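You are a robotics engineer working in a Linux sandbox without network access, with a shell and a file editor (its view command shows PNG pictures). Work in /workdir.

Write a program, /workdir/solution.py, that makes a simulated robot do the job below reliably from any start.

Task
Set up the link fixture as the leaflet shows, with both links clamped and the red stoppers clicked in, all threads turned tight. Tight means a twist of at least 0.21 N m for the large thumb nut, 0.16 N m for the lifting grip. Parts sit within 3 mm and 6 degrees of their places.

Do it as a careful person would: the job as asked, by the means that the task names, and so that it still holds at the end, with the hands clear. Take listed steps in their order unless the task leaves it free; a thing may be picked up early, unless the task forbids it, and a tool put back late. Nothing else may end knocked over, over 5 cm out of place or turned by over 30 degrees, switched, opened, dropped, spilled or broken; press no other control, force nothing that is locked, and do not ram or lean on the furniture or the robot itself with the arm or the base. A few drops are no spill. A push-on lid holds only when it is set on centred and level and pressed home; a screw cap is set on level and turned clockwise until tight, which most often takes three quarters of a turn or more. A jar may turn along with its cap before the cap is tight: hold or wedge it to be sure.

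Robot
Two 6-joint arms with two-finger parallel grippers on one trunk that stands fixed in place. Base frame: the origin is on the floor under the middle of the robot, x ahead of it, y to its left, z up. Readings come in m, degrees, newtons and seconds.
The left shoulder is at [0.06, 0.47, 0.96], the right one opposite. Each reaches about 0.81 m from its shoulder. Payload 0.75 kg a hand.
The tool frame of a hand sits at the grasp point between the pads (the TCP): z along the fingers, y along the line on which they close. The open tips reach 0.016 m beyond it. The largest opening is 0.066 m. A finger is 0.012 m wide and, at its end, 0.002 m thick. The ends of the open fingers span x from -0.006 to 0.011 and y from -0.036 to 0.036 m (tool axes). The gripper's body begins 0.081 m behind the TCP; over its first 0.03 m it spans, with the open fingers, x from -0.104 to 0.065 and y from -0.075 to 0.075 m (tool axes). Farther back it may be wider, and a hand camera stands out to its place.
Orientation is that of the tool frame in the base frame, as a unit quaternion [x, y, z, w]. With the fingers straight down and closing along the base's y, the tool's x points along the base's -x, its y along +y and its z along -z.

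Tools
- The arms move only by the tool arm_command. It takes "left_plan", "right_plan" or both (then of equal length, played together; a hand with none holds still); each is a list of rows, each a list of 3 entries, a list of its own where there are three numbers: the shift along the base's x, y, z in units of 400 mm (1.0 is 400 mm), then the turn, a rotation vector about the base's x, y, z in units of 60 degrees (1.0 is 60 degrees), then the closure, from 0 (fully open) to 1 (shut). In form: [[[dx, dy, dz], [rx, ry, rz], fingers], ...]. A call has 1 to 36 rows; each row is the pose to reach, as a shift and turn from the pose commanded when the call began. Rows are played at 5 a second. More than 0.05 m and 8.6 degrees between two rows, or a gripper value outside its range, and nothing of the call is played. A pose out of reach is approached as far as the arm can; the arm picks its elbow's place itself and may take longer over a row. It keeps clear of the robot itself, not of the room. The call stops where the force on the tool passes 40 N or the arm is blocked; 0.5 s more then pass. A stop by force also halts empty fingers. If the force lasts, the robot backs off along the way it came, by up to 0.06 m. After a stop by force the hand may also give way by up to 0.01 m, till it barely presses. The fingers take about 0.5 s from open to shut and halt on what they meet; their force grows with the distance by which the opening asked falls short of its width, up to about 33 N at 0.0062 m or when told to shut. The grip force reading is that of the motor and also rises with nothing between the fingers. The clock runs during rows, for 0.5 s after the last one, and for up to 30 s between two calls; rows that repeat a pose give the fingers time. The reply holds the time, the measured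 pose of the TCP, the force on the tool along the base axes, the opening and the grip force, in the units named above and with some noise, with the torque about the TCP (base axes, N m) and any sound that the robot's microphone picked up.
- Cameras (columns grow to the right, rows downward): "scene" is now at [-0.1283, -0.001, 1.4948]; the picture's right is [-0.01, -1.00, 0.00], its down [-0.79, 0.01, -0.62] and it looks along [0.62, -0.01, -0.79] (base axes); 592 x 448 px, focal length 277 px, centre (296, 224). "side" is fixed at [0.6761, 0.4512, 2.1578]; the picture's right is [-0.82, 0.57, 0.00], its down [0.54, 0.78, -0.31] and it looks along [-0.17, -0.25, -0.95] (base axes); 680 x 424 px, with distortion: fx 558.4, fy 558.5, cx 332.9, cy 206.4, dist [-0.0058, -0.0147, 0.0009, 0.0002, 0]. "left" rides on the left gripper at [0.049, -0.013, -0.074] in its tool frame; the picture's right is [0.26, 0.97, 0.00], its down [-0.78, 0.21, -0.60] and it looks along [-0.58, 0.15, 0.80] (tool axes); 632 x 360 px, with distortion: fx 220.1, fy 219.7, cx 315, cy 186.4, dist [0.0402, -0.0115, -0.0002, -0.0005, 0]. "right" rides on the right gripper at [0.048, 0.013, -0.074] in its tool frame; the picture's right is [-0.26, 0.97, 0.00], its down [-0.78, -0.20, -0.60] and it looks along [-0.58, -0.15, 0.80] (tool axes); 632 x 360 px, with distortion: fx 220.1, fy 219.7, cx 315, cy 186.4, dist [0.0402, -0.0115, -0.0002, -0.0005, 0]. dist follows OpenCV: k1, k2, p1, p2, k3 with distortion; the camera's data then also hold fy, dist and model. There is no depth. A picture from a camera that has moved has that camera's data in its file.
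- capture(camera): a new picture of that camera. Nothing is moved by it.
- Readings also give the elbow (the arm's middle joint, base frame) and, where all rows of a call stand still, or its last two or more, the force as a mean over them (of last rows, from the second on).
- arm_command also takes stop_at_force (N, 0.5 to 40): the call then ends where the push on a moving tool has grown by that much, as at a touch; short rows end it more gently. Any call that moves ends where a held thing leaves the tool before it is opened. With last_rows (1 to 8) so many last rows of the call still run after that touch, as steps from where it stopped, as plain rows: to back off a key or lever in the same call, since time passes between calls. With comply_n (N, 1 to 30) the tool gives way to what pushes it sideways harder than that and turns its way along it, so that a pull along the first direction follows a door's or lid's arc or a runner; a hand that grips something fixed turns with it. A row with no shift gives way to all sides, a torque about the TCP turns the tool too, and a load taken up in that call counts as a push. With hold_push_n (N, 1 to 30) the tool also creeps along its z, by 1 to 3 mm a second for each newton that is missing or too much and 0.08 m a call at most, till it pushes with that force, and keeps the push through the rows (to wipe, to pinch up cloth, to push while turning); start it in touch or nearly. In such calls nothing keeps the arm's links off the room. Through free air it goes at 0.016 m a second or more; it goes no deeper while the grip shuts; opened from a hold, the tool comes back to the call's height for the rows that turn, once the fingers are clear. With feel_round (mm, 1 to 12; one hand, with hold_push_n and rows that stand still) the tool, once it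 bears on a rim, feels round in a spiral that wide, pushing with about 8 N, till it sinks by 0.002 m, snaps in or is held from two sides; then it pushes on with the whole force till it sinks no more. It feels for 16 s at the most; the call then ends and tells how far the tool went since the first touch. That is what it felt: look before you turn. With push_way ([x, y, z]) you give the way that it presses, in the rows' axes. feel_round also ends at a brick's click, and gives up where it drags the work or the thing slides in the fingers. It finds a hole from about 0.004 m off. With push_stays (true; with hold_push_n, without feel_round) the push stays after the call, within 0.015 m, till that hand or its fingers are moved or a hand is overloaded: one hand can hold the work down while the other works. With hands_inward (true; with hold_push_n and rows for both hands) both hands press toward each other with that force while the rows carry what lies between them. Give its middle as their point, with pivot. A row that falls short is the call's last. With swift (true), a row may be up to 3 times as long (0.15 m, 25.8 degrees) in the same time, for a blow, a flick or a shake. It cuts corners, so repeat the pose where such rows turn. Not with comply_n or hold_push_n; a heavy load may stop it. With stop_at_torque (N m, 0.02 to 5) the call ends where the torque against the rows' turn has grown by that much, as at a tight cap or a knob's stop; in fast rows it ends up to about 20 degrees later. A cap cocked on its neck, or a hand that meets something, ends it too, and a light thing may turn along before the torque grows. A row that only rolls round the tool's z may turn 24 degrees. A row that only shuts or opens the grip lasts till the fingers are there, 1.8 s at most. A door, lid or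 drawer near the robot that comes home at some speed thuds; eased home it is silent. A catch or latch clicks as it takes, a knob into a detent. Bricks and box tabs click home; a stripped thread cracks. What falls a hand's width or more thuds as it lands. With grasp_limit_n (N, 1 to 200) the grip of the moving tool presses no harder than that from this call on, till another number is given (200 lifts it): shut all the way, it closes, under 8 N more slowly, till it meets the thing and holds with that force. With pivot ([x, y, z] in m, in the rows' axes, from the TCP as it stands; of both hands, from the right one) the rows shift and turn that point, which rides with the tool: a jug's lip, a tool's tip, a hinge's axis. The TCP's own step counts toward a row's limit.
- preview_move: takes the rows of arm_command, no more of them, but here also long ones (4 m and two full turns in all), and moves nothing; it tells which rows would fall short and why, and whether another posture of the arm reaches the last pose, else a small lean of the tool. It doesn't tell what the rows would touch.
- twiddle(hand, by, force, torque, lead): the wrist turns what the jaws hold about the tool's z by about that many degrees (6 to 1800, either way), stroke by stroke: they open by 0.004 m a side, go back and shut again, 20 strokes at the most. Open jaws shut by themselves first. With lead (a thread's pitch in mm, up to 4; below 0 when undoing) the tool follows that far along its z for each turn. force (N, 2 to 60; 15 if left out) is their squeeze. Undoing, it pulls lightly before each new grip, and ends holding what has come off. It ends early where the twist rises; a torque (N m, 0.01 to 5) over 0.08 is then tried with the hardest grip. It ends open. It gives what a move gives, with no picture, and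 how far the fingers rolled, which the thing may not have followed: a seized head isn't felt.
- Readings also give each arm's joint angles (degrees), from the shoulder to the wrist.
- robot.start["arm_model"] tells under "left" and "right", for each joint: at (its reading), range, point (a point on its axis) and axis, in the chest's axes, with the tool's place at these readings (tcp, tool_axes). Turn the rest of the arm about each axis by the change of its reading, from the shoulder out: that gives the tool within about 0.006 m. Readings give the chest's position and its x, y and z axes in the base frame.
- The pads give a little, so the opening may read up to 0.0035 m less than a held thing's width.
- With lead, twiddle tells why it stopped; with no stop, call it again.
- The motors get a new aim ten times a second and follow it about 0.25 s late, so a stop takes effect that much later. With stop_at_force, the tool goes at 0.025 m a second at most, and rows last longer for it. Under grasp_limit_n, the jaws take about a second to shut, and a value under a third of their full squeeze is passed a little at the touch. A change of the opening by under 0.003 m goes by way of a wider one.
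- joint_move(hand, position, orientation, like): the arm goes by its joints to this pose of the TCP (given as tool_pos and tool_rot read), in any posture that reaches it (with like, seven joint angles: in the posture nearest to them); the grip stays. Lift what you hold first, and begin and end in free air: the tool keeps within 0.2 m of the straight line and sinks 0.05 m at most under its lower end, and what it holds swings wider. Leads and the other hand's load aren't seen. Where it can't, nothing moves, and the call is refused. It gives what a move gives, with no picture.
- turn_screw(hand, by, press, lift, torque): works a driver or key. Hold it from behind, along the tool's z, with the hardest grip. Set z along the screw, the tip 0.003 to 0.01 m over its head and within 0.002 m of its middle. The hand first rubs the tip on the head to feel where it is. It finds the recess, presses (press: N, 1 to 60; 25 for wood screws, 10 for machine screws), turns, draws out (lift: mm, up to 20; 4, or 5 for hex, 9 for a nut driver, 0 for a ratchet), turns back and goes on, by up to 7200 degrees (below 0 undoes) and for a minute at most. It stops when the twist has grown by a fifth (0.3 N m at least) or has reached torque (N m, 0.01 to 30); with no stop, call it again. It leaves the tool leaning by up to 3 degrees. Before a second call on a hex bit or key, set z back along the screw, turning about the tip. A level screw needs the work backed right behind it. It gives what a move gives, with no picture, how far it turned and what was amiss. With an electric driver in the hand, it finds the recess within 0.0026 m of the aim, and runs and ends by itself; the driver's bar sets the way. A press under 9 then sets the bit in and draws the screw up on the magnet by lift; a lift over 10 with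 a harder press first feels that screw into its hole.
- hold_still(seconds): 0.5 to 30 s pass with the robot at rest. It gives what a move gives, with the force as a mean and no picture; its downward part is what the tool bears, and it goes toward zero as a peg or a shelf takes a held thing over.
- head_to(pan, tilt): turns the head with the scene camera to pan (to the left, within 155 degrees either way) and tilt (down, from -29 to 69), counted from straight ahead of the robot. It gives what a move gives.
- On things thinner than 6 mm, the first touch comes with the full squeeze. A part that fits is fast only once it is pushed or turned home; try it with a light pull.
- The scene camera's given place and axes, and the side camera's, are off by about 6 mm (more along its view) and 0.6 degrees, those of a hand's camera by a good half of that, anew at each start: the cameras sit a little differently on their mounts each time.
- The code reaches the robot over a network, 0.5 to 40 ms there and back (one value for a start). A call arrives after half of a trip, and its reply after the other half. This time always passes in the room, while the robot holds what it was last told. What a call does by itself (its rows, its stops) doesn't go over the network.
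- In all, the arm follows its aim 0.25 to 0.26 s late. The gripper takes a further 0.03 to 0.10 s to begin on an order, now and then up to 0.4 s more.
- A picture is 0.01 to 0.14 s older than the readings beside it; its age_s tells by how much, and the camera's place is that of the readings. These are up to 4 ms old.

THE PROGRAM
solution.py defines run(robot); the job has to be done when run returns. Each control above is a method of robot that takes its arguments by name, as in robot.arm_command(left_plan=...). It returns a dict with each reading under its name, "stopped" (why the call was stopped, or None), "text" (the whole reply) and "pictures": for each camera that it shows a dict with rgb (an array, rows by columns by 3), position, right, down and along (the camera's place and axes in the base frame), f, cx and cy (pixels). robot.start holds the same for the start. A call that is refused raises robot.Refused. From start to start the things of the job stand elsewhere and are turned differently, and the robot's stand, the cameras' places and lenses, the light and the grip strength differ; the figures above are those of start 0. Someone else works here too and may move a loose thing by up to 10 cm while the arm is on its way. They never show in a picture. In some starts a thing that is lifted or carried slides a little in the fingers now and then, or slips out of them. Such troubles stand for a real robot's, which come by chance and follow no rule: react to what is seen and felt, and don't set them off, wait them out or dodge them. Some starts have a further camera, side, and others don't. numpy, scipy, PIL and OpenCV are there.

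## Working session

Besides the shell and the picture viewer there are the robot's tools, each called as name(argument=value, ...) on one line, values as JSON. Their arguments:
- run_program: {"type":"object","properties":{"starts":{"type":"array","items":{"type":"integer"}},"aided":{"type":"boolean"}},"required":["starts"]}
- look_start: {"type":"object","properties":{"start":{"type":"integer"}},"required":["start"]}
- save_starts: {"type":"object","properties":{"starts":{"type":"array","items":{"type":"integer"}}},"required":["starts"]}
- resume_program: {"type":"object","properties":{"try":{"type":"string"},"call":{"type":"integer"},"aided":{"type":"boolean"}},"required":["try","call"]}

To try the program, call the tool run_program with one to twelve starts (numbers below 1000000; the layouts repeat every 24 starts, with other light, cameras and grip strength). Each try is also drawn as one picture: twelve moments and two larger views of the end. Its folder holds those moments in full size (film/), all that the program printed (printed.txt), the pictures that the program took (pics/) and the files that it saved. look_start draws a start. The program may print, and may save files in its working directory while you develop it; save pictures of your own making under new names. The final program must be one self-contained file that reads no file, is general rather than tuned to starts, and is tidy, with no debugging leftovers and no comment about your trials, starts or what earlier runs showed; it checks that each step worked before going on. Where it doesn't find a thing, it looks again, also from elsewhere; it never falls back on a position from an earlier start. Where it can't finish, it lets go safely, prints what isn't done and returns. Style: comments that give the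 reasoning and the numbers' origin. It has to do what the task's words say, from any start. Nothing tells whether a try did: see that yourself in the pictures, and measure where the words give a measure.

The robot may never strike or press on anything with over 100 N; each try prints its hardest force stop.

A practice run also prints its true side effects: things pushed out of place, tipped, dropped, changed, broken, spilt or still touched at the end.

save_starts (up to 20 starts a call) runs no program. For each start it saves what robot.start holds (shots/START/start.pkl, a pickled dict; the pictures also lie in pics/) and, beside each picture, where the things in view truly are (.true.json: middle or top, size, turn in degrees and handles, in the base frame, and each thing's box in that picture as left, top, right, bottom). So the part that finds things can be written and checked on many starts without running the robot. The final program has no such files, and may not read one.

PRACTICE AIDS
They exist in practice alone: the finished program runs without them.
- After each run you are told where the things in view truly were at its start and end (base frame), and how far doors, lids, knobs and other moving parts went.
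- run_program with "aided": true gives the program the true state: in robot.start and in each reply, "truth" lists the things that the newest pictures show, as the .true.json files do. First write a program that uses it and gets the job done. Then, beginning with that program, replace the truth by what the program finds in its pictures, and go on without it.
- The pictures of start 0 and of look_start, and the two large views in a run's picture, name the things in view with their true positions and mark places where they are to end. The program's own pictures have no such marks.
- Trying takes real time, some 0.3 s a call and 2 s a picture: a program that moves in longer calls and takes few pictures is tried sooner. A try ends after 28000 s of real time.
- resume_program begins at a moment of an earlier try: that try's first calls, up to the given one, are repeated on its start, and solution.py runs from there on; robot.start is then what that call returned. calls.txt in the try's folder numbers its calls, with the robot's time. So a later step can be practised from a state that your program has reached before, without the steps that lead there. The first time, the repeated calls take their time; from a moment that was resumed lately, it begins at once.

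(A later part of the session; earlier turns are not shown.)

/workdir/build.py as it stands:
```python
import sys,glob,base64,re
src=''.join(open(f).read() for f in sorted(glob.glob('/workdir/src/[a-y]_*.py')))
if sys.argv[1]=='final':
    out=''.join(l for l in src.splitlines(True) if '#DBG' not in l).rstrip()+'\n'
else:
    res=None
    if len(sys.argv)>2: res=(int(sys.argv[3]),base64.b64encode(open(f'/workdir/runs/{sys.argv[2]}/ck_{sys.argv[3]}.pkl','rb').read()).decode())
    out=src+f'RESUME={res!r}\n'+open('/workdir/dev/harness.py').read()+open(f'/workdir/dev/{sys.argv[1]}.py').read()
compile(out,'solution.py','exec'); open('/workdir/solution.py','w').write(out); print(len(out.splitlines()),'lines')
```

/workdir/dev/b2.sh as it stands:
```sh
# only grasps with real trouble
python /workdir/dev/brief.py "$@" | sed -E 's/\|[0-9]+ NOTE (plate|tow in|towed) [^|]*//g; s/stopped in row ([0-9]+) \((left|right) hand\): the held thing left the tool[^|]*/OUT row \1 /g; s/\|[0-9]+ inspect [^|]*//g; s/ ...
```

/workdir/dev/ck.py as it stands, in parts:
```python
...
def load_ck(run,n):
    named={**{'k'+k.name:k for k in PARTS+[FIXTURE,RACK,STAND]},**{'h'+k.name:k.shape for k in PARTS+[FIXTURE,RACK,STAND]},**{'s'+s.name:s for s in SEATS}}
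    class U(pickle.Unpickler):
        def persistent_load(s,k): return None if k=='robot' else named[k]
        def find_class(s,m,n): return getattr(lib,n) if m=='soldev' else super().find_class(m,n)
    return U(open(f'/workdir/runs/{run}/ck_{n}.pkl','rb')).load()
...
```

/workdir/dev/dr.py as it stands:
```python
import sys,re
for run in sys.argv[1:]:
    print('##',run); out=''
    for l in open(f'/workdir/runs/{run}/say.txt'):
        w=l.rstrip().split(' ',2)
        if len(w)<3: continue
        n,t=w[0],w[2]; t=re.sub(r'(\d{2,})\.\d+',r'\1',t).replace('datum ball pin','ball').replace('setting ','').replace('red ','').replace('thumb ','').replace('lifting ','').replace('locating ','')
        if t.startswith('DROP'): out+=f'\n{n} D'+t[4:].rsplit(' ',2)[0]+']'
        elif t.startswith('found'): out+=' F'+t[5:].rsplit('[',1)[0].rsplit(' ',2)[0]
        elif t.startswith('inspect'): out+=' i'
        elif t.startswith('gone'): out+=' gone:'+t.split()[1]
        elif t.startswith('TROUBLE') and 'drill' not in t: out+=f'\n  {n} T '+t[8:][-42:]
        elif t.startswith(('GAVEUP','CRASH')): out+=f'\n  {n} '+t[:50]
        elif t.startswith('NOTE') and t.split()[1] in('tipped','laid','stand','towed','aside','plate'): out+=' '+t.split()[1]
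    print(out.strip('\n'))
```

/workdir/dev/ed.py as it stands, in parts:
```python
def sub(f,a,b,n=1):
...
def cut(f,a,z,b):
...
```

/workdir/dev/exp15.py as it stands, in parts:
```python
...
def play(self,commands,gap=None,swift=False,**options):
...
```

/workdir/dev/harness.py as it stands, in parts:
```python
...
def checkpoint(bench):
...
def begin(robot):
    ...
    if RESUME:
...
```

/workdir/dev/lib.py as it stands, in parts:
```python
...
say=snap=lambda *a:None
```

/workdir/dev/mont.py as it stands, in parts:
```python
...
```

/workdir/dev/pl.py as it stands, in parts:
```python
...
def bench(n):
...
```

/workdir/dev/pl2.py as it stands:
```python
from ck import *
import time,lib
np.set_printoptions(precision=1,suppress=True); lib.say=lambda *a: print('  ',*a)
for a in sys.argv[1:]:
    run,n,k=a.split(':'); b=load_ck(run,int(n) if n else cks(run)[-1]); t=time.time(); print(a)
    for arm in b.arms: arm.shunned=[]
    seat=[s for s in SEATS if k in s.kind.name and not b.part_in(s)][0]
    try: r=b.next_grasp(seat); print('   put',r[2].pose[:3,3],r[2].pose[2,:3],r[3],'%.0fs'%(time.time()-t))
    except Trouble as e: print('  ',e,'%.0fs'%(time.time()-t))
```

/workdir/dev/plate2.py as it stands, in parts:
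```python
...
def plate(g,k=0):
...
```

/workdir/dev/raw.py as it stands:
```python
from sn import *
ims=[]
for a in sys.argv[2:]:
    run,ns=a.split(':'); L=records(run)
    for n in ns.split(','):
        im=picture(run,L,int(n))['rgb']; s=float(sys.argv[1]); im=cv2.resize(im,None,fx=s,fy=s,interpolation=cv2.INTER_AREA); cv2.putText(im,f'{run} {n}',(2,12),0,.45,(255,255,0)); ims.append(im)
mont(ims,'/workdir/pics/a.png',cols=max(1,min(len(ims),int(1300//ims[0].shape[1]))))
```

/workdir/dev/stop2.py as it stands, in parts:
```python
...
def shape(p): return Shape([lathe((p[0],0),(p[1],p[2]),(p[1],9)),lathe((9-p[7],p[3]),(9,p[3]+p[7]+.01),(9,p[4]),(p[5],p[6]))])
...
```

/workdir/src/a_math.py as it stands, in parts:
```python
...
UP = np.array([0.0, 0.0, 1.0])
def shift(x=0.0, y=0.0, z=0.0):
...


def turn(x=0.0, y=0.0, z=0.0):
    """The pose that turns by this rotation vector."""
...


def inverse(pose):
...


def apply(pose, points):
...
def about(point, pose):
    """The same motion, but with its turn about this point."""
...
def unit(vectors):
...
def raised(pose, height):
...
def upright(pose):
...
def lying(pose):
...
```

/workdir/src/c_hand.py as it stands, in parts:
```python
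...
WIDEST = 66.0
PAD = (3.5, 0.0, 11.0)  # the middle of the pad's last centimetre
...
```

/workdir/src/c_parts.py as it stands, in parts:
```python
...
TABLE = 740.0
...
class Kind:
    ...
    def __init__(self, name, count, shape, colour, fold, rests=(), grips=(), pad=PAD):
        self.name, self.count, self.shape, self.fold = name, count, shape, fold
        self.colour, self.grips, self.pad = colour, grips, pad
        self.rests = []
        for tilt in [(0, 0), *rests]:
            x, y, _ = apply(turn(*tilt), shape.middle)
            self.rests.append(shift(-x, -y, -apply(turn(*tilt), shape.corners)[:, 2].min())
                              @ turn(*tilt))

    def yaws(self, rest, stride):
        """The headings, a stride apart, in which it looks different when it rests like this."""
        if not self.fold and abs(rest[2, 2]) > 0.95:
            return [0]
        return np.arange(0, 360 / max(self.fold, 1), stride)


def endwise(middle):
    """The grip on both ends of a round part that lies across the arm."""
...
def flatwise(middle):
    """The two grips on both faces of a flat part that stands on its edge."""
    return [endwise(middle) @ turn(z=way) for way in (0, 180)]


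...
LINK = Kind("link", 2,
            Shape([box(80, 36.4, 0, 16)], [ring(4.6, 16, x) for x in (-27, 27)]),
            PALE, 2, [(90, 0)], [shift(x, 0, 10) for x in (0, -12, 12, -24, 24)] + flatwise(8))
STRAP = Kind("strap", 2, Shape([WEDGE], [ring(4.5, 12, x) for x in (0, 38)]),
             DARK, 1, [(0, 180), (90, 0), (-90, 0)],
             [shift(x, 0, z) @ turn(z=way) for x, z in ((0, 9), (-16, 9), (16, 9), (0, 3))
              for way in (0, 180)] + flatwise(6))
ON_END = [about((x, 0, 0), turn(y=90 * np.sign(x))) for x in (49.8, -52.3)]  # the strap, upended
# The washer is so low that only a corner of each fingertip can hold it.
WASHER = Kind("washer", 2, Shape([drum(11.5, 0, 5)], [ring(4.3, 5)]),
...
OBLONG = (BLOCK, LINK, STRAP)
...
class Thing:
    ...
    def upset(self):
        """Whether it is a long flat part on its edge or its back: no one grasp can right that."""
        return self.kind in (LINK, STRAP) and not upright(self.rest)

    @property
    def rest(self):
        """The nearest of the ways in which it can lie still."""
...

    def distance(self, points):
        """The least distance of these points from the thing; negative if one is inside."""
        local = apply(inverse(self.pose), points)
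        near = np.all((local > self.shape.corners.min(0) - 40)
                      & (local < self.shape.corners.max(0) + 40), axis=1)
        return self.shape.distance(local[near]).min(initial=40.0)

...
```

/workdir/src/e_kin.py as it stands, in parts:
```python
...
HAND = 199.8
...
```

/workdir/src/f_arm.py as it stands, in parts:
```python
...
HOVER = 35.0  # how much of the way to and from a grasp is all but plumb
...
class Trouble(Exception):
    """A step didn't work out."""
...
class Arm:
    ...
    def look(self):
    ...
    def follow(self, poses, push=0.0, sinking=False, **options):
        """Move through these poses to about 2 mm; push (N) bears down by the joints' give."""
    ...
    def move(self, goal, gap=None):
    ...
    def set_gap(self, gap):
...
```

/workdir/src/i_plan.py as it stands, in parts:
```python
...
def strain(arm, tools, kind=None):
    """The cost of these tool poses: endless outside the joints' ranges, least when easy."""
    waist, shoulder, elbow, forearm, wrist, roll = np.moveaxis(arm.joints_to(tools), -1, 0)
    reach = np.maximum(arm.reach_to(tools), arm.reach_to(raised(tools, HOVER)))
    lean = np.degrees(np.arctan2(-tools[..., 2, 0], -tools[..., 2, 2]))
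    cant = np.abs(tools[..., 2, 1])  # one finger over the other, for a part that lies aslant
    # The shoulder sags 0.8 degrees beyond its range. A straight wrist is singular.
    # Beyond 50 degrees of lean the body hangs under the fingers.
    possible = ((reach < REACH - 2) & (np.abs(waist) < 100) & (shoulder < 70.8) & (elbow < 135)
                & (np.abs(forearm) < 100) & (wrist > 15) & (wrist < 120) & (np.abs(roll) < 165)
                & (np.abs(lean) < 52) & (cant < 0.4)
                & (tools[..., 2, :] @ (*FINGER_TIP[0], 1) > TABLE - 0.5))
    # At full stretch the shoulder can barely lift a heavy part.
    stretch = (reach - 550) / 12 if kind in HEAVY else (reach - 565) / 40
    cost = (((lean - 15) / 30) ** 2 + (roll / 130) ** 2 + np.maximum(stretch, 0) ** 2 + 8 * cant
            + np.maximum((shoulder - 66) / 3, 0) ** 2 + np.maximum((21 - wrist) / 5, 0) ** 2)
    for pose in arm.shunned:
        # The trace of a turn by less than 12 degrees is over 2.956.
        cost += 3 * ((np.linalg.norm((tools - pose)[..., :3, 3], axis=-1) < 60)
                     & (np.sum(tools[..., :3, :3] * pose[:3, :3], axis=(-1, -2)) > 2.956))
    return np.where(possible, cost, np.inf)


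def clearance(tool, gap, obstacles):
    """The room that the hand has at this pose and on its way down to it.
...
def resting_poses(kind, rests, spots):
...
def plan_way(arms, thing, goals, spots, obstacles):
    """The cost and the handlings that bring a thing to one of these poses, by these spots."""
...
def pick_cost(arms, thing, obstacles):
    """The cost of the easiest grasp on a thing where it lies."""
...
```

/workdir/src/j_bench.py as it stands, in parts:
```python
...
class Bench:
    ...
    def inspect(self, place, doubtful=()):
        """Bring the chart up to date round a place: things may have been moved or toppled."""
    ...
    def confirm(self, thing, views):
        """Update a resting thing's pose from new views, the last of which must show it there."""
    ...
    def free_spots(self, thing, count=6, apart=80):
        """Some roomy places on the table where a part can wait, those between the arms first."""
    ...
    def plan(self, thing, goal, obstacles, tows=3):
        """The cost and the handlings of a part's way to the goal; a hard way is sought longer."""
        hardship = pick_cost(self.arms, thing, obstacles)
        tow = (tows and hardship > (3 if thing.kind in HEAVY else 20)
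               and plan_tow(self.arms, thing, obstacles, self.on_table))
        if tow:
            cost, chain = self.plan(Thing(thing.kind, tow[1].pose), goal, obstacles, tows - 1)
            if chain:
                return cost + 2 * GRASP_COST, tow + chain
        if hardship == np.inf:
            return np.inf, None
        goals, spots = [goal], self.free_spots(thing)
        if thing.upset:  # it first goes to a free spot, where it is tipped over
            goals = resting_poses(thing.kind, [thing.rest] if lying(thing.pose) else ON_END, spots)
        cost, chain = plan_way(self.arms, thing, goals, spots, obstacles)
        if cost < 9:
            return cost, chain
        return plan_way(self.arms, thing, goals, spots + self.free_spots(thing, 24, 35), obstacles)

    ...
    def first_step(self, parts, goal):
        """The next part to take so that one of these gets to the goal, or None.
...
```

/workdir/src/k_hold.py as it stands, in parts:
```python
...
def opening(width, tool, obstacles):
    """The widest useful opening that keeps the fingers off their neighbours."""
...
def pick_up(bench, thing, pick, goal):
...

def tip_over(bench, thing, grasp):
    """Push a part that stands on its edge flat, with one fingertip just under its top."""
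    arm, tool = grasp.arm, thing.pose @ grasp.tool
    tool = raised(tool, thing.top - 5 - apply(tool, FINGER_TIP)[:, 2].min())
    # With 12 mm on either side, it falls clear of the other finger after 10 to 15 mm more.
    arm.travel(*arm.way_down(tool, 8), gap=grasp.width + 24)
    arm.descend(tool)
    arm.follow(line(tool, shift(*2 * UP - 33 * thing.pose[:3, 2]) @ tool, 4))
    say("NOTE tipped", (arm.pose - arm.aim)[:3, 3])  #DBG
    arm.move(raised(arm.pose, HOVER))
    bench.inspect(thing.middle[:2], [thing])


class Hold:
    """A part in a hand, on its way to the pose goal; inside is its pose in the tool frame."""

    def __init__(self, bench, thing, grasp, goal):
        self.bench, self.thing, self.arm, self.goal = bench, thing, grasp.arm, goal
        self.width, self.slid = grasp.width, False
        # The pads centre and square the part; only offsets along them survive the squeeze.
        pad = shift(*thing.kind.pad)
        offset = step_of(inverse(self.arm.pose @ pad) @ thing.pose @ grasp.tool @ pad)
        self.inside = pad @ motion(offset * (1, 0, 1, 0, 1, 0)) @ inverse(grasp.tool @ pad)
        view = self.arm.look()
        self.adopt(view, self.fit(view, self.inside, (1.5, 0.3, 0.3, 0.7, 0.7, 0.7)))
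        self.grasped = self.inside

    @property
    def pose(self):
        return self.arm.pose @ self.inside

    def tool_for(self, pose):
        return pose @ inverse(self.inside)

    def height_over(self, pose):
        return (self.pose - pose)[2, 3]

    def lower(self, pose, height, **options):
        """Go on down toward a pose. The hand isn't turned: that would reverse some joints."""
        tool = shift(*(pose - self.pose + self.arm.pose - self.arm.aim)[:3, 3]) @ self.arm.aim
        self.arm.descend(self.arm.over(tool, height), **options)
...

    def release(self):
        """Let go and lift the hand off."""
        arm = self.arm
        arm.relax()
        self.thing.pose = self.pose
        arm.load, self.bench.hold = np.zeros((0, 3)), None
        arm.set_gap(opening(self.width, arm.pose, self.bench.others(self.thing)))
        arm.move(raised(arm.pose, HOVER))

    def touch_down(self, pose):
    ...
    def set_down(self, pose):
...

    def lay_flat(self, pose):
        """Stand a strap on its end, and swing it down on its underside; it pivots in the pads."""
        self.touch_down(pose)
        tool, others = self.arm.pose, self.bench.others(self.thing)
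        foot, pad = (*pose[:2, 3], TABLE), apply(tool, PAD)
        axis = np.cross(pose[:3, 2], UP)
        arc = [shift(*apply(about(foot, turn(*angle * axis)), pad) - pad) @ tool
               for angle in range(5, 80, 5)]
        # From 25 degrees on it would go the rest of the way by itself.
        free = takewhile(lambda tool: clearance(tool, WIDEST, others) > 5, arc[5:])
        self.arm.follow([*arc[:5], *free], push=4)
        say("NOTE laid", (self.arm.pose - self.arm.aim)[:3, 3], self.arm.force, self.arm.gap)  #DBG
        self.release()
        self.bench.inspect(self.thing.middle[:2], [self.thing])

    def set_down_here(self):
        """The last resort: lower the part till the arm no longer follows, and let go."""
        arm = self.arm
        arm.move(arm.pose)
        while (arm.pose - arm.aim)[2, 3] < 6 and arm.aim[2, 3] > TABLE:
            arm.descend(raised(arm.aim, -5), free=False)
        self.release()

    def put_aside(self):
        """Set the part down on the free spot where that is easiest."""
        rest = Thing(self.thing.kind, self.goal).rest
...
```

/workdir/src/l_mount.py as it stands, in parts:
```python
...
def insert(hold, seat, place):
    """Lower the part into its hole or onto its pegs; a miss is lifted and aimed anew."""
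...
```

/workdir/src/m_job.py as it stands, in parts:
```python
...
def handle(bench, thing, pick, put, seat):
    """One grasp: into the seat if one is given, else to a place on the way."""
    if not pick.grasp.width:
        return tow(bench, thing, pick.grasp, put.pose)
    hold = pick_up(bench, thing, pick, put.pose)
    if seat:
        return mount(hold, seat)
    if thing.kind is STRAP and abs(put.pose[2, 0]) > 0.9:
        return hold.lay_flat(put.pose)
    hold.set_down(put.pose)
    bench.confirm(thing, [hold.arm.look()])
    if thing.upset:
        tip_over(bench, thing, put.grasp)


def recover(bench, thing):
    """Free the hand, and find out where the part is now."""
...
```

```bash
cd /workdir; cp -r src /tmp/src_bak7; cat > /tmp/e1.py <<'EOF'
import sys; sys.path.insert(0,'/workdir/dev')
from ed import *
sub('i_plan','''                & (np.abs(lean) < 52) & (cant < 0.4)
''','''                & (np.abs(lean) < 52) & (cant < (0.62 if kind in OBLONG else 0.4))
''')
sub('i_plan','''    for pose in arm.shunned:
        # The trace of a turn by less than 12 degrees is over 2.956.
        cost += 3 * ((np.linalg.norm((tools - pose)[..., :3, 3], axis=-1) < 60)
''','''    # The robot keeps the wrist some 215 mm ahead of its trunk's middle.
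    cost += np.maximum((245 - tools[..., 0, :] @ (0, 0, -HAND, 1)) / 10, 0) ** 2
    for pose in arm.shunned:
        # The trace of a turn by less than 12 degrees is over 2.956.
        cost += 3 * ((np.linalg.norm((tools - pose)[..., :2, 3], axis=-1) < 60)
''')
sub('c_parts','''ON_END = [about((x, 0, 0), turn(y=90 * np.sign(x))) for x in (49.8, -52.3)]  # the strap, upended
''','')
sub('c_parts','''    def yaws(self, rest, stride):
''','''    def tilted(self, x=0, y=0):
        """Its pose when it is turned so from upright and touches the plane z = 0."""
        middle, corners = (apply(turn(x, y), p) for p in (self.shape.middle, self.shape.corners))
        return shift(*-middle[:2], -corners[:, 2].min()) @ turn(x, y)

    def yaws(self, rest, stride):
''')
sub('c_parts','''        self.rests = []
        for tilt in [(0, 0), *rests]:
            x, y, _ = apply(turn(*tilt), shape.middle)
            self.rests.append(shift(-x, -y, -apply(turn(*tilt), shape.corners)[:, 2].min())
                              @ turn(*tilt))
''','''        self.rests = [self.tilted(*tilt) for tilt in [(0, 0), *rests]]
''')
sub('c_parts','''    def distance(self, points):
        """The least distance of these''','''    @property
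    def steady(self):
        return self.rest[2, :3] @ self.pose[2, :3] > 0.95

    def distance(self, points):
        """The least distance of these''')
sub('j_bench','''        if thing.upset:  # it first goes to a free spot, where it is tipped over
            goals = resting_poses(thing.kind, [thing.rest] if lying(thing.pose) else ON_END, spots)
''','''        if thing.upset:
            # It is first laid flat on a free spot: from its edge by a tilt that is 10 degrees
            # past its balance, from its back by way of standing on its end.
            tilt = np.array((54, 0) if lying(thing.pose) else (0, 90))
            goals = resting_poses(thing.kind, [thing.kind.tilted(*t) for t in (tilt, -tilt)], spots)
''')
cut('k_hold','def tip_over(bench','class Hold:','')
sub('k_hold','''    def release(self):
        """Let go and lift the hand off."""''','''    def release(self, aside=(0, 0)):
        """Let go and lift the hand off."""''')
sub('k_hold','''        arm.set_gap(opening(self.width, arm.pose, self.bench.others(self.thing)))
        arm.move(raised(arm.pose, HOVER))
''','''        arm.set_gap(opening(self.width, arm.pose, self.bench.others(self.thing)))
        arm.move(shift(*aside, HOVER) @ arm.pose)
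''')
cut('k_hold','    def lay_flat(self','    def set_down_here','''    def lay_flat(self, pose):
        """Set a flat part down on one of its edges, and let it sink on its underside."""
        self.touch_down(pose)
        if lying(pose):
            self.swing_down(pose)
        self.release(aside=-30 * unit(pose[:2, 2]))
        self.bench.inspect(self.thing.middle[:2], [self.thing])

    def swing_down(self, pose):
        """Lead a part that stands on its end down; held with only 5 N, it pivots in the pads."""
        arm, others = self.arm, self.bench.others(self.thing)
        foot, pad = (*pose[:2, 3], TABLE), apply(arm.pose, PAD)
        axis = np.cross(pose[:3, 2], UP)
        arc = [shift(*apply(about(foot, turn(*angle * axis)), pad) - pad) @ arm.pose
               for angle in range(0, 80, 5)]
        # From 25 degrees on it would go the rest of the way by itself.
        free = takewhile(lambda tool: clearance(tool, WIDEST, others) > 5, arc[6:])
        try:
            arm.follow(arc[:1], push=2, grasp_limit_n=5)
            arm.follow([*arc[1:6], *free], push=2)
            say("NOTE laid", (arm.pose - arm.aim)[:3, 3], arm.force, arm.gap)  #DBG
        finally:
            arm.play([arm.command], grasp_limit_n=200)

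''')
sub('m_job','''    if thing.kind is STRAP and abs(put.pose[2, 0]) > 0.9:
        return hold.lay_flat(put.pose)
    hold.set_down(put.pose)
    bench.confirm(thing, [hold.arm.look()])
    if thing.upset:
        tip_over(bench, thing, put.grasp)
''','''    if not Thing(thing.kind, put.pose).steady:
        return hold.lay_flat(put.pose)
    hold.set_down(put.pose)
    bench.confirm(thing, [hold.arm.look()])
''')
EOF
python /tmp/e1.py; cat dev/ed.py; cat dev/ck.py; sed -n '/^def tow/,/^class Hold/p' src/k_hold.py | tail -8; python dev/dr.py 026_start73 026_start75 026_start83 026_start86 026_start94 | grep -n "strap" | cut -c1-220 | head -50
```

```text
def sub(f,a,b,n=1):
    p='/workdir/src/'+f.removesuffix('.py')+'.py'; s=open(p).read(); assert s.count(a)==n,(f,a,s.count(a)); open(p,'w').write(s.replace(a,b))
def cut(f,a,z,b):
    p='/workdir/src/'+f.removesuffix('.py')+'.py'; s=open(p).read(); assert s.count(a)==1,(f,a,s.count(a)); i=s.index(a); j=s.index(z,i+1) if z else len(s); open(p,'w').write(s[:i]+b+s[j:])
from sn import *
import lib,io
def load_ck(run,n):
    named={**{'k'+k.name:k for k in PARTS+[FIXTURE,RACK,STAND]},**{'h'+k.name:k.shape for k in PARTS+[FIXTURE,RACK,STAND]},**{'s'+s.name:s for s in SEATS}}
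    class U(pickle.Unpickler):
        def persistent_load(s,k): return None if k=='robot' else named[k]
        def find_class(s,m,n): return getattr(lib,n) if m=='soldev' else super().find_class(m,n)
    return U(open(f'/workdir/runs/{run}/ck_{n}.pkl','rb')).load()
def cks(run): return sorted(int(f.split('_')[-1][:-4]) for f in glob.glob(f'/workdir/runs/{run}/ck_*.pkl'))
def views_in(run,L,bench,n0,n1):
    out=[]
    for l in L:
        if l.get('name')=='capture' and n0<=l['n']<=n1 and l['kw']['camera']!='scene':
            arm=bench.arms[l['kw']['camera']=='right']; prev=[m for m in L if 'name' in m and m['n']<l['n'] and arm.side+'_finger_gap' in m['r']][-1]
            arm.gap=prev['r'][arm.side+'_finger_gap']*1000; out.append(arm.view_of(picture(run,L,l['n'])))
    return out
    arm.follow(line(arm.pose, shift(*move) @ arm.pose, 6), push=4)
    say("NOTE towed", move, apply(arm.pose, FINGER_TIP[0]) - apply(goal, hole), arm.force, goal[:2, 3], bearing(thing.pose[:3, 0]), bearing(goal[:3, 0]))  #DBG
    arm.move(raised(arm.pose, HOVER))
    thing.pose = goal
    bench.inspect(thing.middle[:2], [thing])


class Hold:
5:483 D relabel [750 -401] towed i F strap [566 -314 747] 0.48 towed i F strap [602 -404 746] 0.48
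6:540 D strap [391 -78] i F strap [410 -72 745] 0.40 i F strap [410 -72 746] 0.83
7:  564 T  held thing left the tool; the commanded p i F strap [411 -69 746] 1.02
13:387 D strap [517 49] i F strap [526 81 774] 89 i F strap [526 80 774] 89
14:  401 GAVEUP no strap was within reach
19:  345 T the strap isn't where it should be i F strap [594 -375 747] 1.73 i F strap [594 -375 746] 0.93
20:387 D strap [479 4.2] i F strap [446 -22 745] 0.74
21:425 D strap [484 -308] i F strap [485 -371 746] 0.13
22:443 D strap [482 -167] i F strap [493 -288 746] 0.24
23:461 D strap [483 -189] i F strap [479 -289 746] 0.13
29:417 D strap [435 39] i F strap [414 66 745] 0.35
30:437 D strap [465 15] i F strap [438 42 751] 91 tipped i F strap [423 172 746] 0.77
31:499 D strap [550 -32] i i i i i i i i F strap [528 -33 807] 27
32:615 D strap [399 -3.1] i F strap [409 22 745] 179 i F strap [409 21 745] 179 laid i F strap [407 -81 745] 0.87 laid i F strap [407 -105 745] 179 laid i F strap [429 93 791] 89
36:351 D relabel [609 -430] laid i F strap [385 -470 746] 179
37:  400 T he held thing left the tool; the commanded i F strap [378 -488 746] 179 laid i F strap [382 75 790] 90
38:  432 GAVEUP no strap was within reach
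```

```bash
cd /workdir; cat > /tmp/e2.py <<'EOF'
import sys; sys.path.insert(0,'/workdir/dev')
from ed import *
sub('c_parts','''        return self.kind in (LINK, STRAP) and not upright(self.rest)
''','''        return self.kind in (LINK, STRAP) and max(abs(self.pose[2, 1]), -self.pose[2, 2]) > 0.7
''')
EOF
python /tmp/e2.py; cd dev; export OMP_NUM_THREADS=1; cat lib.py | head -20; for r in 026_start86 026_start75 026_start94 026_start91; do grep -n "found strap" ../runs/$r/say.txt | cut -c1-70 | tail -8; ls ../runs/$r/ck_* | sed 's/.*ck_//; s/.pkl//' | sort -n | tail -14 | tr '\n' ' '; echo; done
```

```text
import glob,pickle,json,sys,time
for _f in sorted(glob.glob('/workdir/src/[a-y]_*.py')): exec(compile(open(_f).read(),_f,'exec'),globals())
np.set_printoptions(precision=2,suppress=True,linewidth=200)
def overlay(view,items,scale=2,crop=None,rot=True,blockers=()):
    im=view.rgb.clip(0,255).astype(np.uint8)
    im=(255*(im/255.)**0.7).astype(np.uint8)
    im=cv2.resize(im,None,fx=scale,fy=scale,interpolation=cv2.INTER_CUBIC)
    cols=[(255,0,255),(0,255,255),(255,0,0),(0,255,0),(255,255,0)]
    for i,(s,T) in enumerate(items):
        t=Trace(view,s,T,blockers)
        for p in t.pixels: cv2.circle(im,tuple(np.round(((p+0.5)*scale-0.5)*16).astype(int)),10,cols[i%5],-1,cv2.LINE_AA,4)
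    if crop is not None:
        x0,y0,x1,y1=(np.array(crop).astype(int)*scale).astype(int); M=np.float32([[1,0,-x0],[0,1,-y0]]); im=cv2.warpAffine(im,M,(int(x1-x0),int(y1-y0)))
    return np.ascontiguousarray(im[::-1,::-1]) if rot else im
from mont import mont
say=snap=lambda *a:None
363:446 856s found strap [438.4 42.0 751.4] 91.48 89.80 [1.5 1.4]
402:472 923s found strap [423.4 172.7 746.0] 0.77 138.10 [1.7 1.4]
537:604 1272s found strap [528.2 -33.5 807.2] 27.76 1.28 [1.3 .80]
564:623 1323s found strap [409.3 22.5 745.8] 179.63 37.85 [1.7 1.7]
586:630 1354s found strap [409.1 21.9 745.7] 179.89 37.55 [1.7 1.7]
641:653 1432s found strap [407.3 -81.3 745.6] 0.87 -59.52 [1.9 1.6]
704:695 1543s found strap [407.7 -105.8 745.9] 179.10 79.81 [1.8 1.8]
734:720 1619s found strap [429.4 93.6 791.1] 89.82 56.31 [1.3 .55]
406 426 446 472 488 604 630 653 671 695 720 737 760 778 
289:395 768s found strap [526.6 81.0 774.5] 89.75 11.81 [1.3 1.2]
298:401 792s found strap [526.5 80.7 774.2] 89.86 11.83 [1.3 1.2]
124 142 160 178 208 225 246 274 299 323 342 359 376 401 
282:391 704s found strap [385.2 -470.5 746.5] 179.69 179.85 [1.8 1.7]
302:408 747s found strap [378.3 -488.2 746.6] 179.62 162.51 [1.8 1.8]
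325:432 810s found strap [382.0 75.6 790.7] 90.02 -16.35 [1.3 .00]
164 180 201 223 246 270 294 311 333 351 369 391 408 432 
761:889 1886s found strap [351.8 -263.7 751.4] 89.90 39.85 [1.3 1.2]
790:915 1937s found strap [348.6 -264.7 750.8] 89.94 39.93 [1.2 1.1]
819:941 1990s found strap [348.2 -259.5 750.6] 89.91 41.39 [1.2 1.1]
845:967 2041s found strap [350.7 -263.9 750.9] 90.00 40.81 [1.2 1.1]
874:993 2091s found strap [351.6 -265.3 750.7] 89.94 40.76 [1.2 1.1]
904:1019 2140s found strap [351.2 -265.3 750.9] 90.06 41.14 [1.2 1.1]
935:1045 2189s found strap [352.4 -264.2 750.9] 89.92 39.93 [1.2 1.1]
962:1071 2239s found strap [350.3 -264.7 750.7] 89.93 41.04 [1.2 1.1]
745 763 787 811 837 863 889 915 941 967 993 1019 1045 1071 
```

```bash
cd /workdir/dev; export OMP_NUM_THREADS=1; (timeout 400 python pl2.py 026_start86:446:strap 026_start86:630:strap 026_start86:720:strap > /tmp/o1.txt 2>&1 &) ; timeout 400 python pl2.py 026_start75:401:strap 026_start94:432:strap 026_start91:915:strap; sleep 5; cat /tmp/o1.txt
```

```text
026_start75:401:strap
   == strap inf [] [526.5  80.7 774.2]
   no strap was within reach 1s
026_start94:432:strap
   == strap 8.233842409822548 [('left', 50.0)] [382.   75.6 791.1]
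   put [540.8  73.2 791. ] [0. 0. 1.] True 1s
026_start91:915:strap
   == strap 8.47174388645885 [('right', 10.0)] [ 348.6 -264.7  752.2]
   put [ 559.5 -205.   749.7] [ 0.  -0.8  0.6] False 2s
```

```bash
cd /workdir/dev; export OMP_NUM_THREADS=1; cat /tmp/o1.txt; rm -f ../pics/a.png; timeout 100 python raw.py 0.7 026_start75:397,399; ls -la ../pics/a.png; cat > /tmp/t1.py <<'EOF'
import sys; sys.path.insert(0,'/workdir/dev')
from ck import *
b=load_ck('026_start75',401)
for t in b.loose:
    if t.kind is STRAP: print(apply(inverse(b.plate.pose),t.middle), (inverse(b.plate.pose)@t.pose)[:3,:3])
print(b.plate.pose[:3,3], [t.kind.name for t in b.things if t.seat])
EOF
python /tmp/t1.py
```

```text
-rw-r--r-- 1 agent agent 258237 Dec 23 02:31 ../pics/a.png
[ -74.41 -351.91  -16.32] [[ 0.93  0.35 -0.01]
 [ 0.35 -0.93  0.01]
 [-0.   -0.01 -1.  ]]
[-23.25   2.76  11.2 ] [[ 0.98 -0.   -0.2 ]
 [ 0.2   0.    0.98]
 [-0.   -1.    0.  ]]
[549.77  77.93 763.  ] ['link', 'link', 'red stopper', 'red stopper', 'locating pin', 'locating pin', 'locating pin', 'locating pin', 'heel post', 'heel post']
```

View /workdir/pics/a.png

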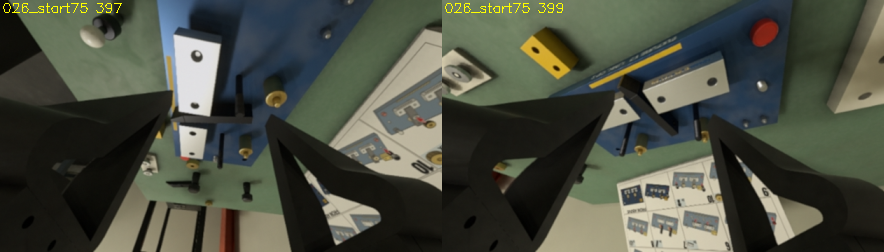

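```bash
cd /workdir/dev; export OMP_NUM_THREADS=1; cat /tmp/o1.txt; cat > /tmp/e3.py <<'EOF'
import sys; sys.path.insert(0,'/workdir/dev')
from ed import *
sub('c_parts','''    """The two grips on both faces of a flat part that stands on its edge."""
    return [endwise(middle) @ turn(z=way) for way in (0, 180)]
''','''    """The grips on both faces of a long flat part that stands on its edge."""
    return [shift(x) @ endwise(middle) @ turn(z=way) for x in (0, -28, 28) for way in (0, 180)]
''')
EOF
python /tmp/e3.py; timeout 400 python pl2.py 026_start75:401:strap 026_start75:323:link 026_start75:359:strap; cat /tmp/o1.txt
```

```text
026_start75:401:strap
   == strap 18.393878694078218 [('left', 30.0)] [526.5  80.7 774.2]
   put [387.8  75.5 749.7] [ 0.  -0.8  0.6] False 12s
026_start75:323:link
   == link 6.102691551277646 [('left', 40.0)] [413.2 441.4 748.6]
   put [506.8  25.9 775. ] [0. 0. 1.] True 0s
026_start75:359:strap
   == strap 10.893567115424855 [('right', 25.0), ('left', 45.0)] [ 613.  -146.9  746.4]
   put [389.4  78.9 740. ] [0. 0. 1.] False 48s
026_start86:446:strap
   == strap 8.7779531498179 [('left', 15.0)] [438.4  42.  752.2]
   put [410.5 -75.  749.7] [ 0.  -0.8  0.6] False 10s
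026_start86:630:strap
   == strap 11.51169942015586 [('right', -135.0)] [409.1  21.9 746.1]
   put [409.  -85.9 789.8] [-1.  0.  0.] False 16s
026_start86:720:strap
   == strap 7.9402026784030175 [('left', 50.0)] [429.4  93.6 791.1]
   put [569.8  71.7 791. ] [0. 0. 1.] True 1s
```

```bash
cd /workdir; cat > dev/exp16.py <<'EOF'
# drill: flat parts are stood on end, laid on edge or back, and righted again
def carry(bench,kind,thing,rests):
    for _ in range(3):
        spots=bench.free_spots(thing)
        thing.pose=raised(thing.pose,max(0,TABLE-thing.bottom))
        cost,chain=plan_way(bench.arms,thing,resting_poses(kind,rests,spots),spots,bench.others(thing))
        if not chain: raise Trouble('drill: no plan')
        say('== carry',cost,[(h.grasp.arm.side,h.grasp.lean) for h in chain[::2]])
        hold=pick_up(bench,thing,chain[0],chain[1].pose); hold.set_down(chain[1].pose); bench.confirm(thing,[hold.arm.look()])
        if len(chain)==2: return
def run(robot):
    t0=time.time(); bench=begin(robot)
    try:
        for kind,tilts in ((STRAP,[(90,0),(-90,0)]),(STRAP,[(0,180)]),(LINK,[(90,0)]),(STRAP,[(90,0),(-90,0)]),(STRAP,[(0,180)])):
            def easiest(): return min((t for t in bench.loose if t.kind is kind),key=lambda t:pick_cost(bench.arms,t,bench.others(t))-100*(not upright(t.pose)))
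            thing=easiest()
            try:
                if upright(thing.pose):
                    carry(bench,kind,thing,[kind.tilted(0,90)]); say('DROP onend',kind.name,thing.middle,0.0)
                    carry(bench,kind,thing,[kind.tilted(*t) for t in tilts]); say('DROP upset',tilts[0],thing.middle,0.0)
                for _ in range(3):
                    thing=easiest()
                    if upright(thing.pose): break
                    checkpoint(bench); thing.pose=raised(thing.pose,max(0,TABLE-thing.bottom))
                    step=bench.first_step([thing],shift(*bench.free_spots(thing)[0],TABLE))
                    if not step: raise Trouble('drill: no righting')
                    handle(bench,*step[:3],None)
            except Trouble as e:
                say('TROUBLE',str(e)[:75].replace('drill','dr'))
                if 'drill' not in str(e): recover(bench,thing)
    except Exception: say('CRASH',traceback.format_exc()[-600:])
    checkpoint(bench); say('end wall',time.time()-t0)
EOF
python build.py exp16; sed -n 1,210p src/h_find.py
```

```text
2373 lines
# ----------------------------------------------------------------------------
# Finding the loose things. Many views vote on the colour of each cell of the
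# space over the table; templates propose things there, and edge fits judge them.
# ----------------------------------------------------------------------------

CELL = 3.0
LAYER = 5.0  # the cells' height
LAYERS = 16  # enough for a part that has fallen on the mounted ones


def colour_classes(view):
    """Each pixel's material, from its tones against the table's in the same camera."""
    light, red, blue = np.moveaxis(view.tones - view.arm.table_tones, -1, 0)
    grey = red > 0.085  # the table is short of red by 0.17
    yellow = (blue < -0.72) | ((blue < -0.18) & (red > 0.03))
    dark = light < np.where(grey, -0.45, -1.15)
    return np.select([red > 0.55, yellow, blue - red > 0.3, dark, grey],
                     [RED, YELLOW, BLUE, DARK, PALE], GREEN)


def steepness(view, points):
    """How much a view counts at these points: near and steep ones count most."""
    rays = view.pose[:3, 3] - points
    return (100 * rays[..., 2] / np.sum(rays * rays, axis=-1)) ** 2


class Votes:
    """shares[layer, i, j, colour]: how many of the views see that colour in that cell."""

    def __init__(self, views, low, high, floor):
        self.floor = floor
        self.places = np.moveaxis(np.mgrid[low[0]:high[0]:CELL, low[1]:high[1]:CELL], 0, -1)
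        sums = np.zeros((LAYERS, *self.places.shape[:2], len(COLOURS)), np.float32)
        for view in views:
            free = ~view.covered(view.blockers, 3)
            image = np.float32(np.eye(len(COLOURS))[colour_classes(view)] * free[..., None])
            for layer, total in enumerate(sums):
                points = np.insert(self.places, 2, floor + layer * LAYER, axis=-1)
                total += sample(image, view.project(points)) * steepness(view, points)[..., None]
        self.shares = sums / (sums.sum(-1, keepdims=True) + 1e-3)

    def proposals(self, kind, rest, allowed):
        """The allowed cells where a thing may rest like this, as (score, pose) pairs."""
        places, layers, weights = template(kind, rest)
        shares = self.shares[..., kind.colour]
        if kind.colour == DARK:  # a black top looks pale where it mirrors a lamp
            shares = shares + 0.7 * self.shares[..., PALE]
        elif kind is BALL_PIN and lying(rest):  # then its black collar shows
            shares = shares + self.shares[..., DARK]
        hub = np.argmin(np.linalg.norm(places, axis=1))
        cells = np.argwhere(allowed & (shares[layers[hub]] > 0.25))
        if kind is RACK:
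            cells = cells[np.all(cells % 2 == 0, axis=1)]
        yaws = kind.yaws(rest, 10)
        scores = np.zeros((len(yaws), len(cells)))
        for score, yaw in zip(scores, yaws):
            steps = np.int32(np.round(places @ turn(z=yaw)[:2, :2].T / CELL))
            last = np.array(self.places.shape[:2]) - 1
            i, j = np.moveaxis((cells[:, None] + steps).clip(0, last), -1, 0)
            score[:] = shares[layers, i, j] @ weights
        found = []
        for _ in range(kind.count + 5):  # other things of its colour may score as well
            if scores.max(initial=0) < 0.25:
                break
            yaw, cell = np.unravel_index(scores.argmax(), scores.shape)
            place = self.places[tuple(cells[cell])]
            # Which way it lies shows better in the edges, so other ways are proposed too.
            for flip in yaws[::3] if kind in STUBBY else {0, yaws[len(yaws) // 2]}:
                pose = shift(*place, self.floor) @ turn(z=yaws[yaw] + flip) @ rest
                found.append((scores.max(), pose))
            scores[:, np.linalg.norm(cells - cells[cell], axis=1) * CELL < kind.shape.radius] = 0
        return found


def template(kind, rest):
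    """Cells on a thing's top, where its colour should be, and round it, where it shouldn't."""
    stride = max(2.0, kind.shape.radius / 12)
    steps = np.arange(-18, 19) * stride
    places = np.stack(np.meshgrid(steps, steps), -1).reshape(-1, 2)
    tops = []
    for planes in kind.shape.planes:
        planes = planes @ inverse(rest)
        rise = planes[:, 2] + 1e-9
        cut = -(places @ planes[:, :2].T + planes[:, 3]) / rise
        top, bottom = cut[:, rise > 0].min(1), cut[:, rise < 0].max(1)
        tops.append(np.where(top > bottom, top, 0))
    top = np.max(tops, axis=0)
    inside = np.flatnonzero(top > 0)
    distances = np.linalg.norm(places[:, None] - places[inside], axis=-1)
    nearest = inside[distances.argmin(1)]
    around = np.flatnonzero((distances.min(1) > 5) & (distances.min(1) <= 5 + stride))
    used = np.r_[inside, around]
    weights = np.r_[np.full(len(inside), 1 / len(inside)), np.full(len(around), -1 / len(around))]
    layers = np.int32(np.round(top[nearest[used]] / LAYER)).clip(0, LAYERS - 1)
    return places[used], layers, weights


def best_views(views, thing, blockers):
    """The nearest and steepest views of a thing; what is as thin as a stud may be in the way."""
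    showing = [view for view in views if view.shows(thing.middle[None], blockers, -4)[0]]
    return sorted(showing, key=lambda view: -steepness(view, thing.middle))[:4]


def fit_resting(thing, views, blockers):
    """Fit a thing that lies still: it may be a little elsewhere, but hardly higher or tilted."""
    nearest = min([np.linalg.norm(view.pose[:3, 3] - thing.middle) for view in views], default=300)
    first = max(3, 700 / nearest)  # 3 mm, in pixels
    return Fit(thing.shape, views, thing.pose, shift(*thing.middle), (4, 4, 1, 0.4, 0.4, 8),
               blockers, reaches=(first, 0.7 * first, 2, 1.4, 1, 0.8))


def fit_nearby(thing, views, blockers):
    """The same, but as long as the match is poor, it starts anew from places round about."""
    fit = fit_resting(thing, views, blockers)
    for radius in (6, 12):
        for offset in ring(radius, 0, count=radius) if fit.match < 0.5 else ():
            other = fit_resting(Thing(thing.kind, shift(*offset) @ thing.pose), views, blockers)
            fit = other if other.match > fit.match + radius / 100 else fit
    return fit


def settle_sides(thing, views, blockers):
    """Its outline tells where a long thing lies; only then do finer edges tell which way round."""
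    kind, thing = thing.kind, Thing(thing.kind, fit_nearby(thing, views, blockers).pose)
    place = shift(*thing.middle[:2], thing.bottom) @ turn(z=bearing(thing.pose[:3, 0]))
    sides = [place @ rest for rest in kind.rests] if kind in OBLONG else [thing.pose]
    fits = [fit_resting(Thing(kind, about(thing.middle, turn(z=flip)) @ side), views, blockers)
            for side, flip in product(sides, (0, 180))]
    say("sides", thing.kind.name, np.array([fit.match - 0.01 * fit.step[2] ** 2 for fit in fits]))  #DBG
    return max(fits, key=lambda fit: fit.match - 0.01 * fit.step[2] ** 2
               + 0.05 * upright(fit.pose)).pose


def find_perched(kind, views, votes, allowed, known):
    """A flat part that has fallen on other things, or leans on them: a list of one or none."""
    blockers = [(thing.shape, thing.pose) for thing in known]

    def best_of(poses, rolls):
        fits = []
        for pose, roll in product(poses, rolls):
            pose = pose @ about(kind.shape.middle, turn(x=roll))
            fits.append(Fit(kind.shape, best_views(views, Thing(kind, pose), blockers), pose,
                            pose @ shift(*kind.shape.middle), (6, 6, 6, 30, 15, 10), blockers,
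                            reaches=(9, 7, 5, 4, 3, 2, 1.4, 1, 0.8)))
        return max(fits, key=lambda fit: fit.match * min(fit.share, 1.5) + 0.05 * fit.pose[2, 2])

    offers = [offer for height, pitch in product(range(6, 60, 8), (-20, 0, 20))
              for offer in votes.proposals(kind, shift(z=height) @ turn(y=pitch), allowed)[:4]]
    if not offers:
        return []
    offers.sort(key=lambda offer: -offer[0])
    pose = best_of([pose for _, pose in offers[:12]], (0, -40, 40)).pose
    fit = best_of([pose, pose @ about(kind.shape.middle, turn(z=180))],
                  (0, 90, -90, 180) if kind is STRAP else (0,))
    thing = Thing(kind, fit.pose)
    say("perched", kind.name, thing.middle, fit.pose[2, :3], fit.match, fit.share)  #DBG
    # With six free numbers, chance finds up to half of the edges.
    borne = -2.5 < min(gap_between(thing, other) for other in known) < 3
    return [thing] if fit.match > 0.5 and borne else []


def find_things(views, floors, wanted, known, guesses=(), refuted=(), enough=0.95):
    """The things of the wanted kinds (one entry for each) that these views show.

    floors: the votes over each level that a thing may lie on, with its cells and its colour.
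    guesses: things in holes, on pegs or on other things, where no template finds them.
    refuted: things that a closer look didn't bear out; after two such, a place is given up.
    enough: the least merit. That is the template's score plus the share of the edges found:
    from close by 1 to 1.9 for a thing that is there, and up to 0.9 by chance.
    """
    blockers = [(thing.shape, thing.pose) for thing in known]
    offers = [(0.55, 0.38, guess) for guess in guesses if guess.kind in wanted]
    for kind, (votes, allowed, colour) in product(dict.fromkeys(wanted), floors):
        for rest in kind.rests if kind.colour != colour else ():
            offers += [(score + 0.1 * (rest is kind.rests[0]), 0.25, Thing(kind, pose))
                       for score, pose in votes.proposals(kind, rest, allowed)]
    judged = []
    for score, least_match, thing in offers:
        fit = fit_resting(thing, best_views(views, thing, blockers), blockers)
        thing.pose = fit.pose
        doubts = sum(other.kind is thing.kind and overlap(thing, other) for other in refuted)
        if fit.match > least_match and doubts < 2:
            # A scrap of a thing at a picture's border would match any straight edge.
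            merit = (score + fit.match) * min(fit.share, 1) - 0.01 * fit.step[2] ** 2
            judged.append((merit, thing))
            say("offer", thing.kind.name, thing.middle, thing.pose[2, 2], score, fit.match, fit.share) if len(views) < 4 else 0  #DBG
    wanted, found = list(wanted), []
    for merit, thing in sorted(judged, key=lambda entry: -entry[0]):
        rivals = [other for other in known if thing not in guesses or other.kind is thing.kind]
        if merit > enough and thing.kind in wanted and not any(
                overlap(thing, other) for other in rivals + found):
            wanted.remove(thing.kind)
            found.append(thing)
            if (thing.kind in OBLONG or lying(thing.pose)) and thing not in guesses:
                thing.pose = settle_sides(thing, best_views(views, thing, blockers), blockers)
            thing.merit = merit, max([m for m, t in judged if t is not thing and overlap(t, thing)], default=0)  #DBG
    return found


def gap_between(thing, other):
    return min(a.distance(apply(b.pose, [b.shape.middle, *b.shape.points[::5]]))
               for a, b in ((thing, other), (other, thing)))


def overlap(thing, other):
    """Whether two things would share space, or one would hover over the other."""
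    hovers = np.linalg.norm((thing.middle - other.middle)[:2]) < 12 and other.kind in PARTS
    return hovers or gap_between(thing, other) < -2.5
```

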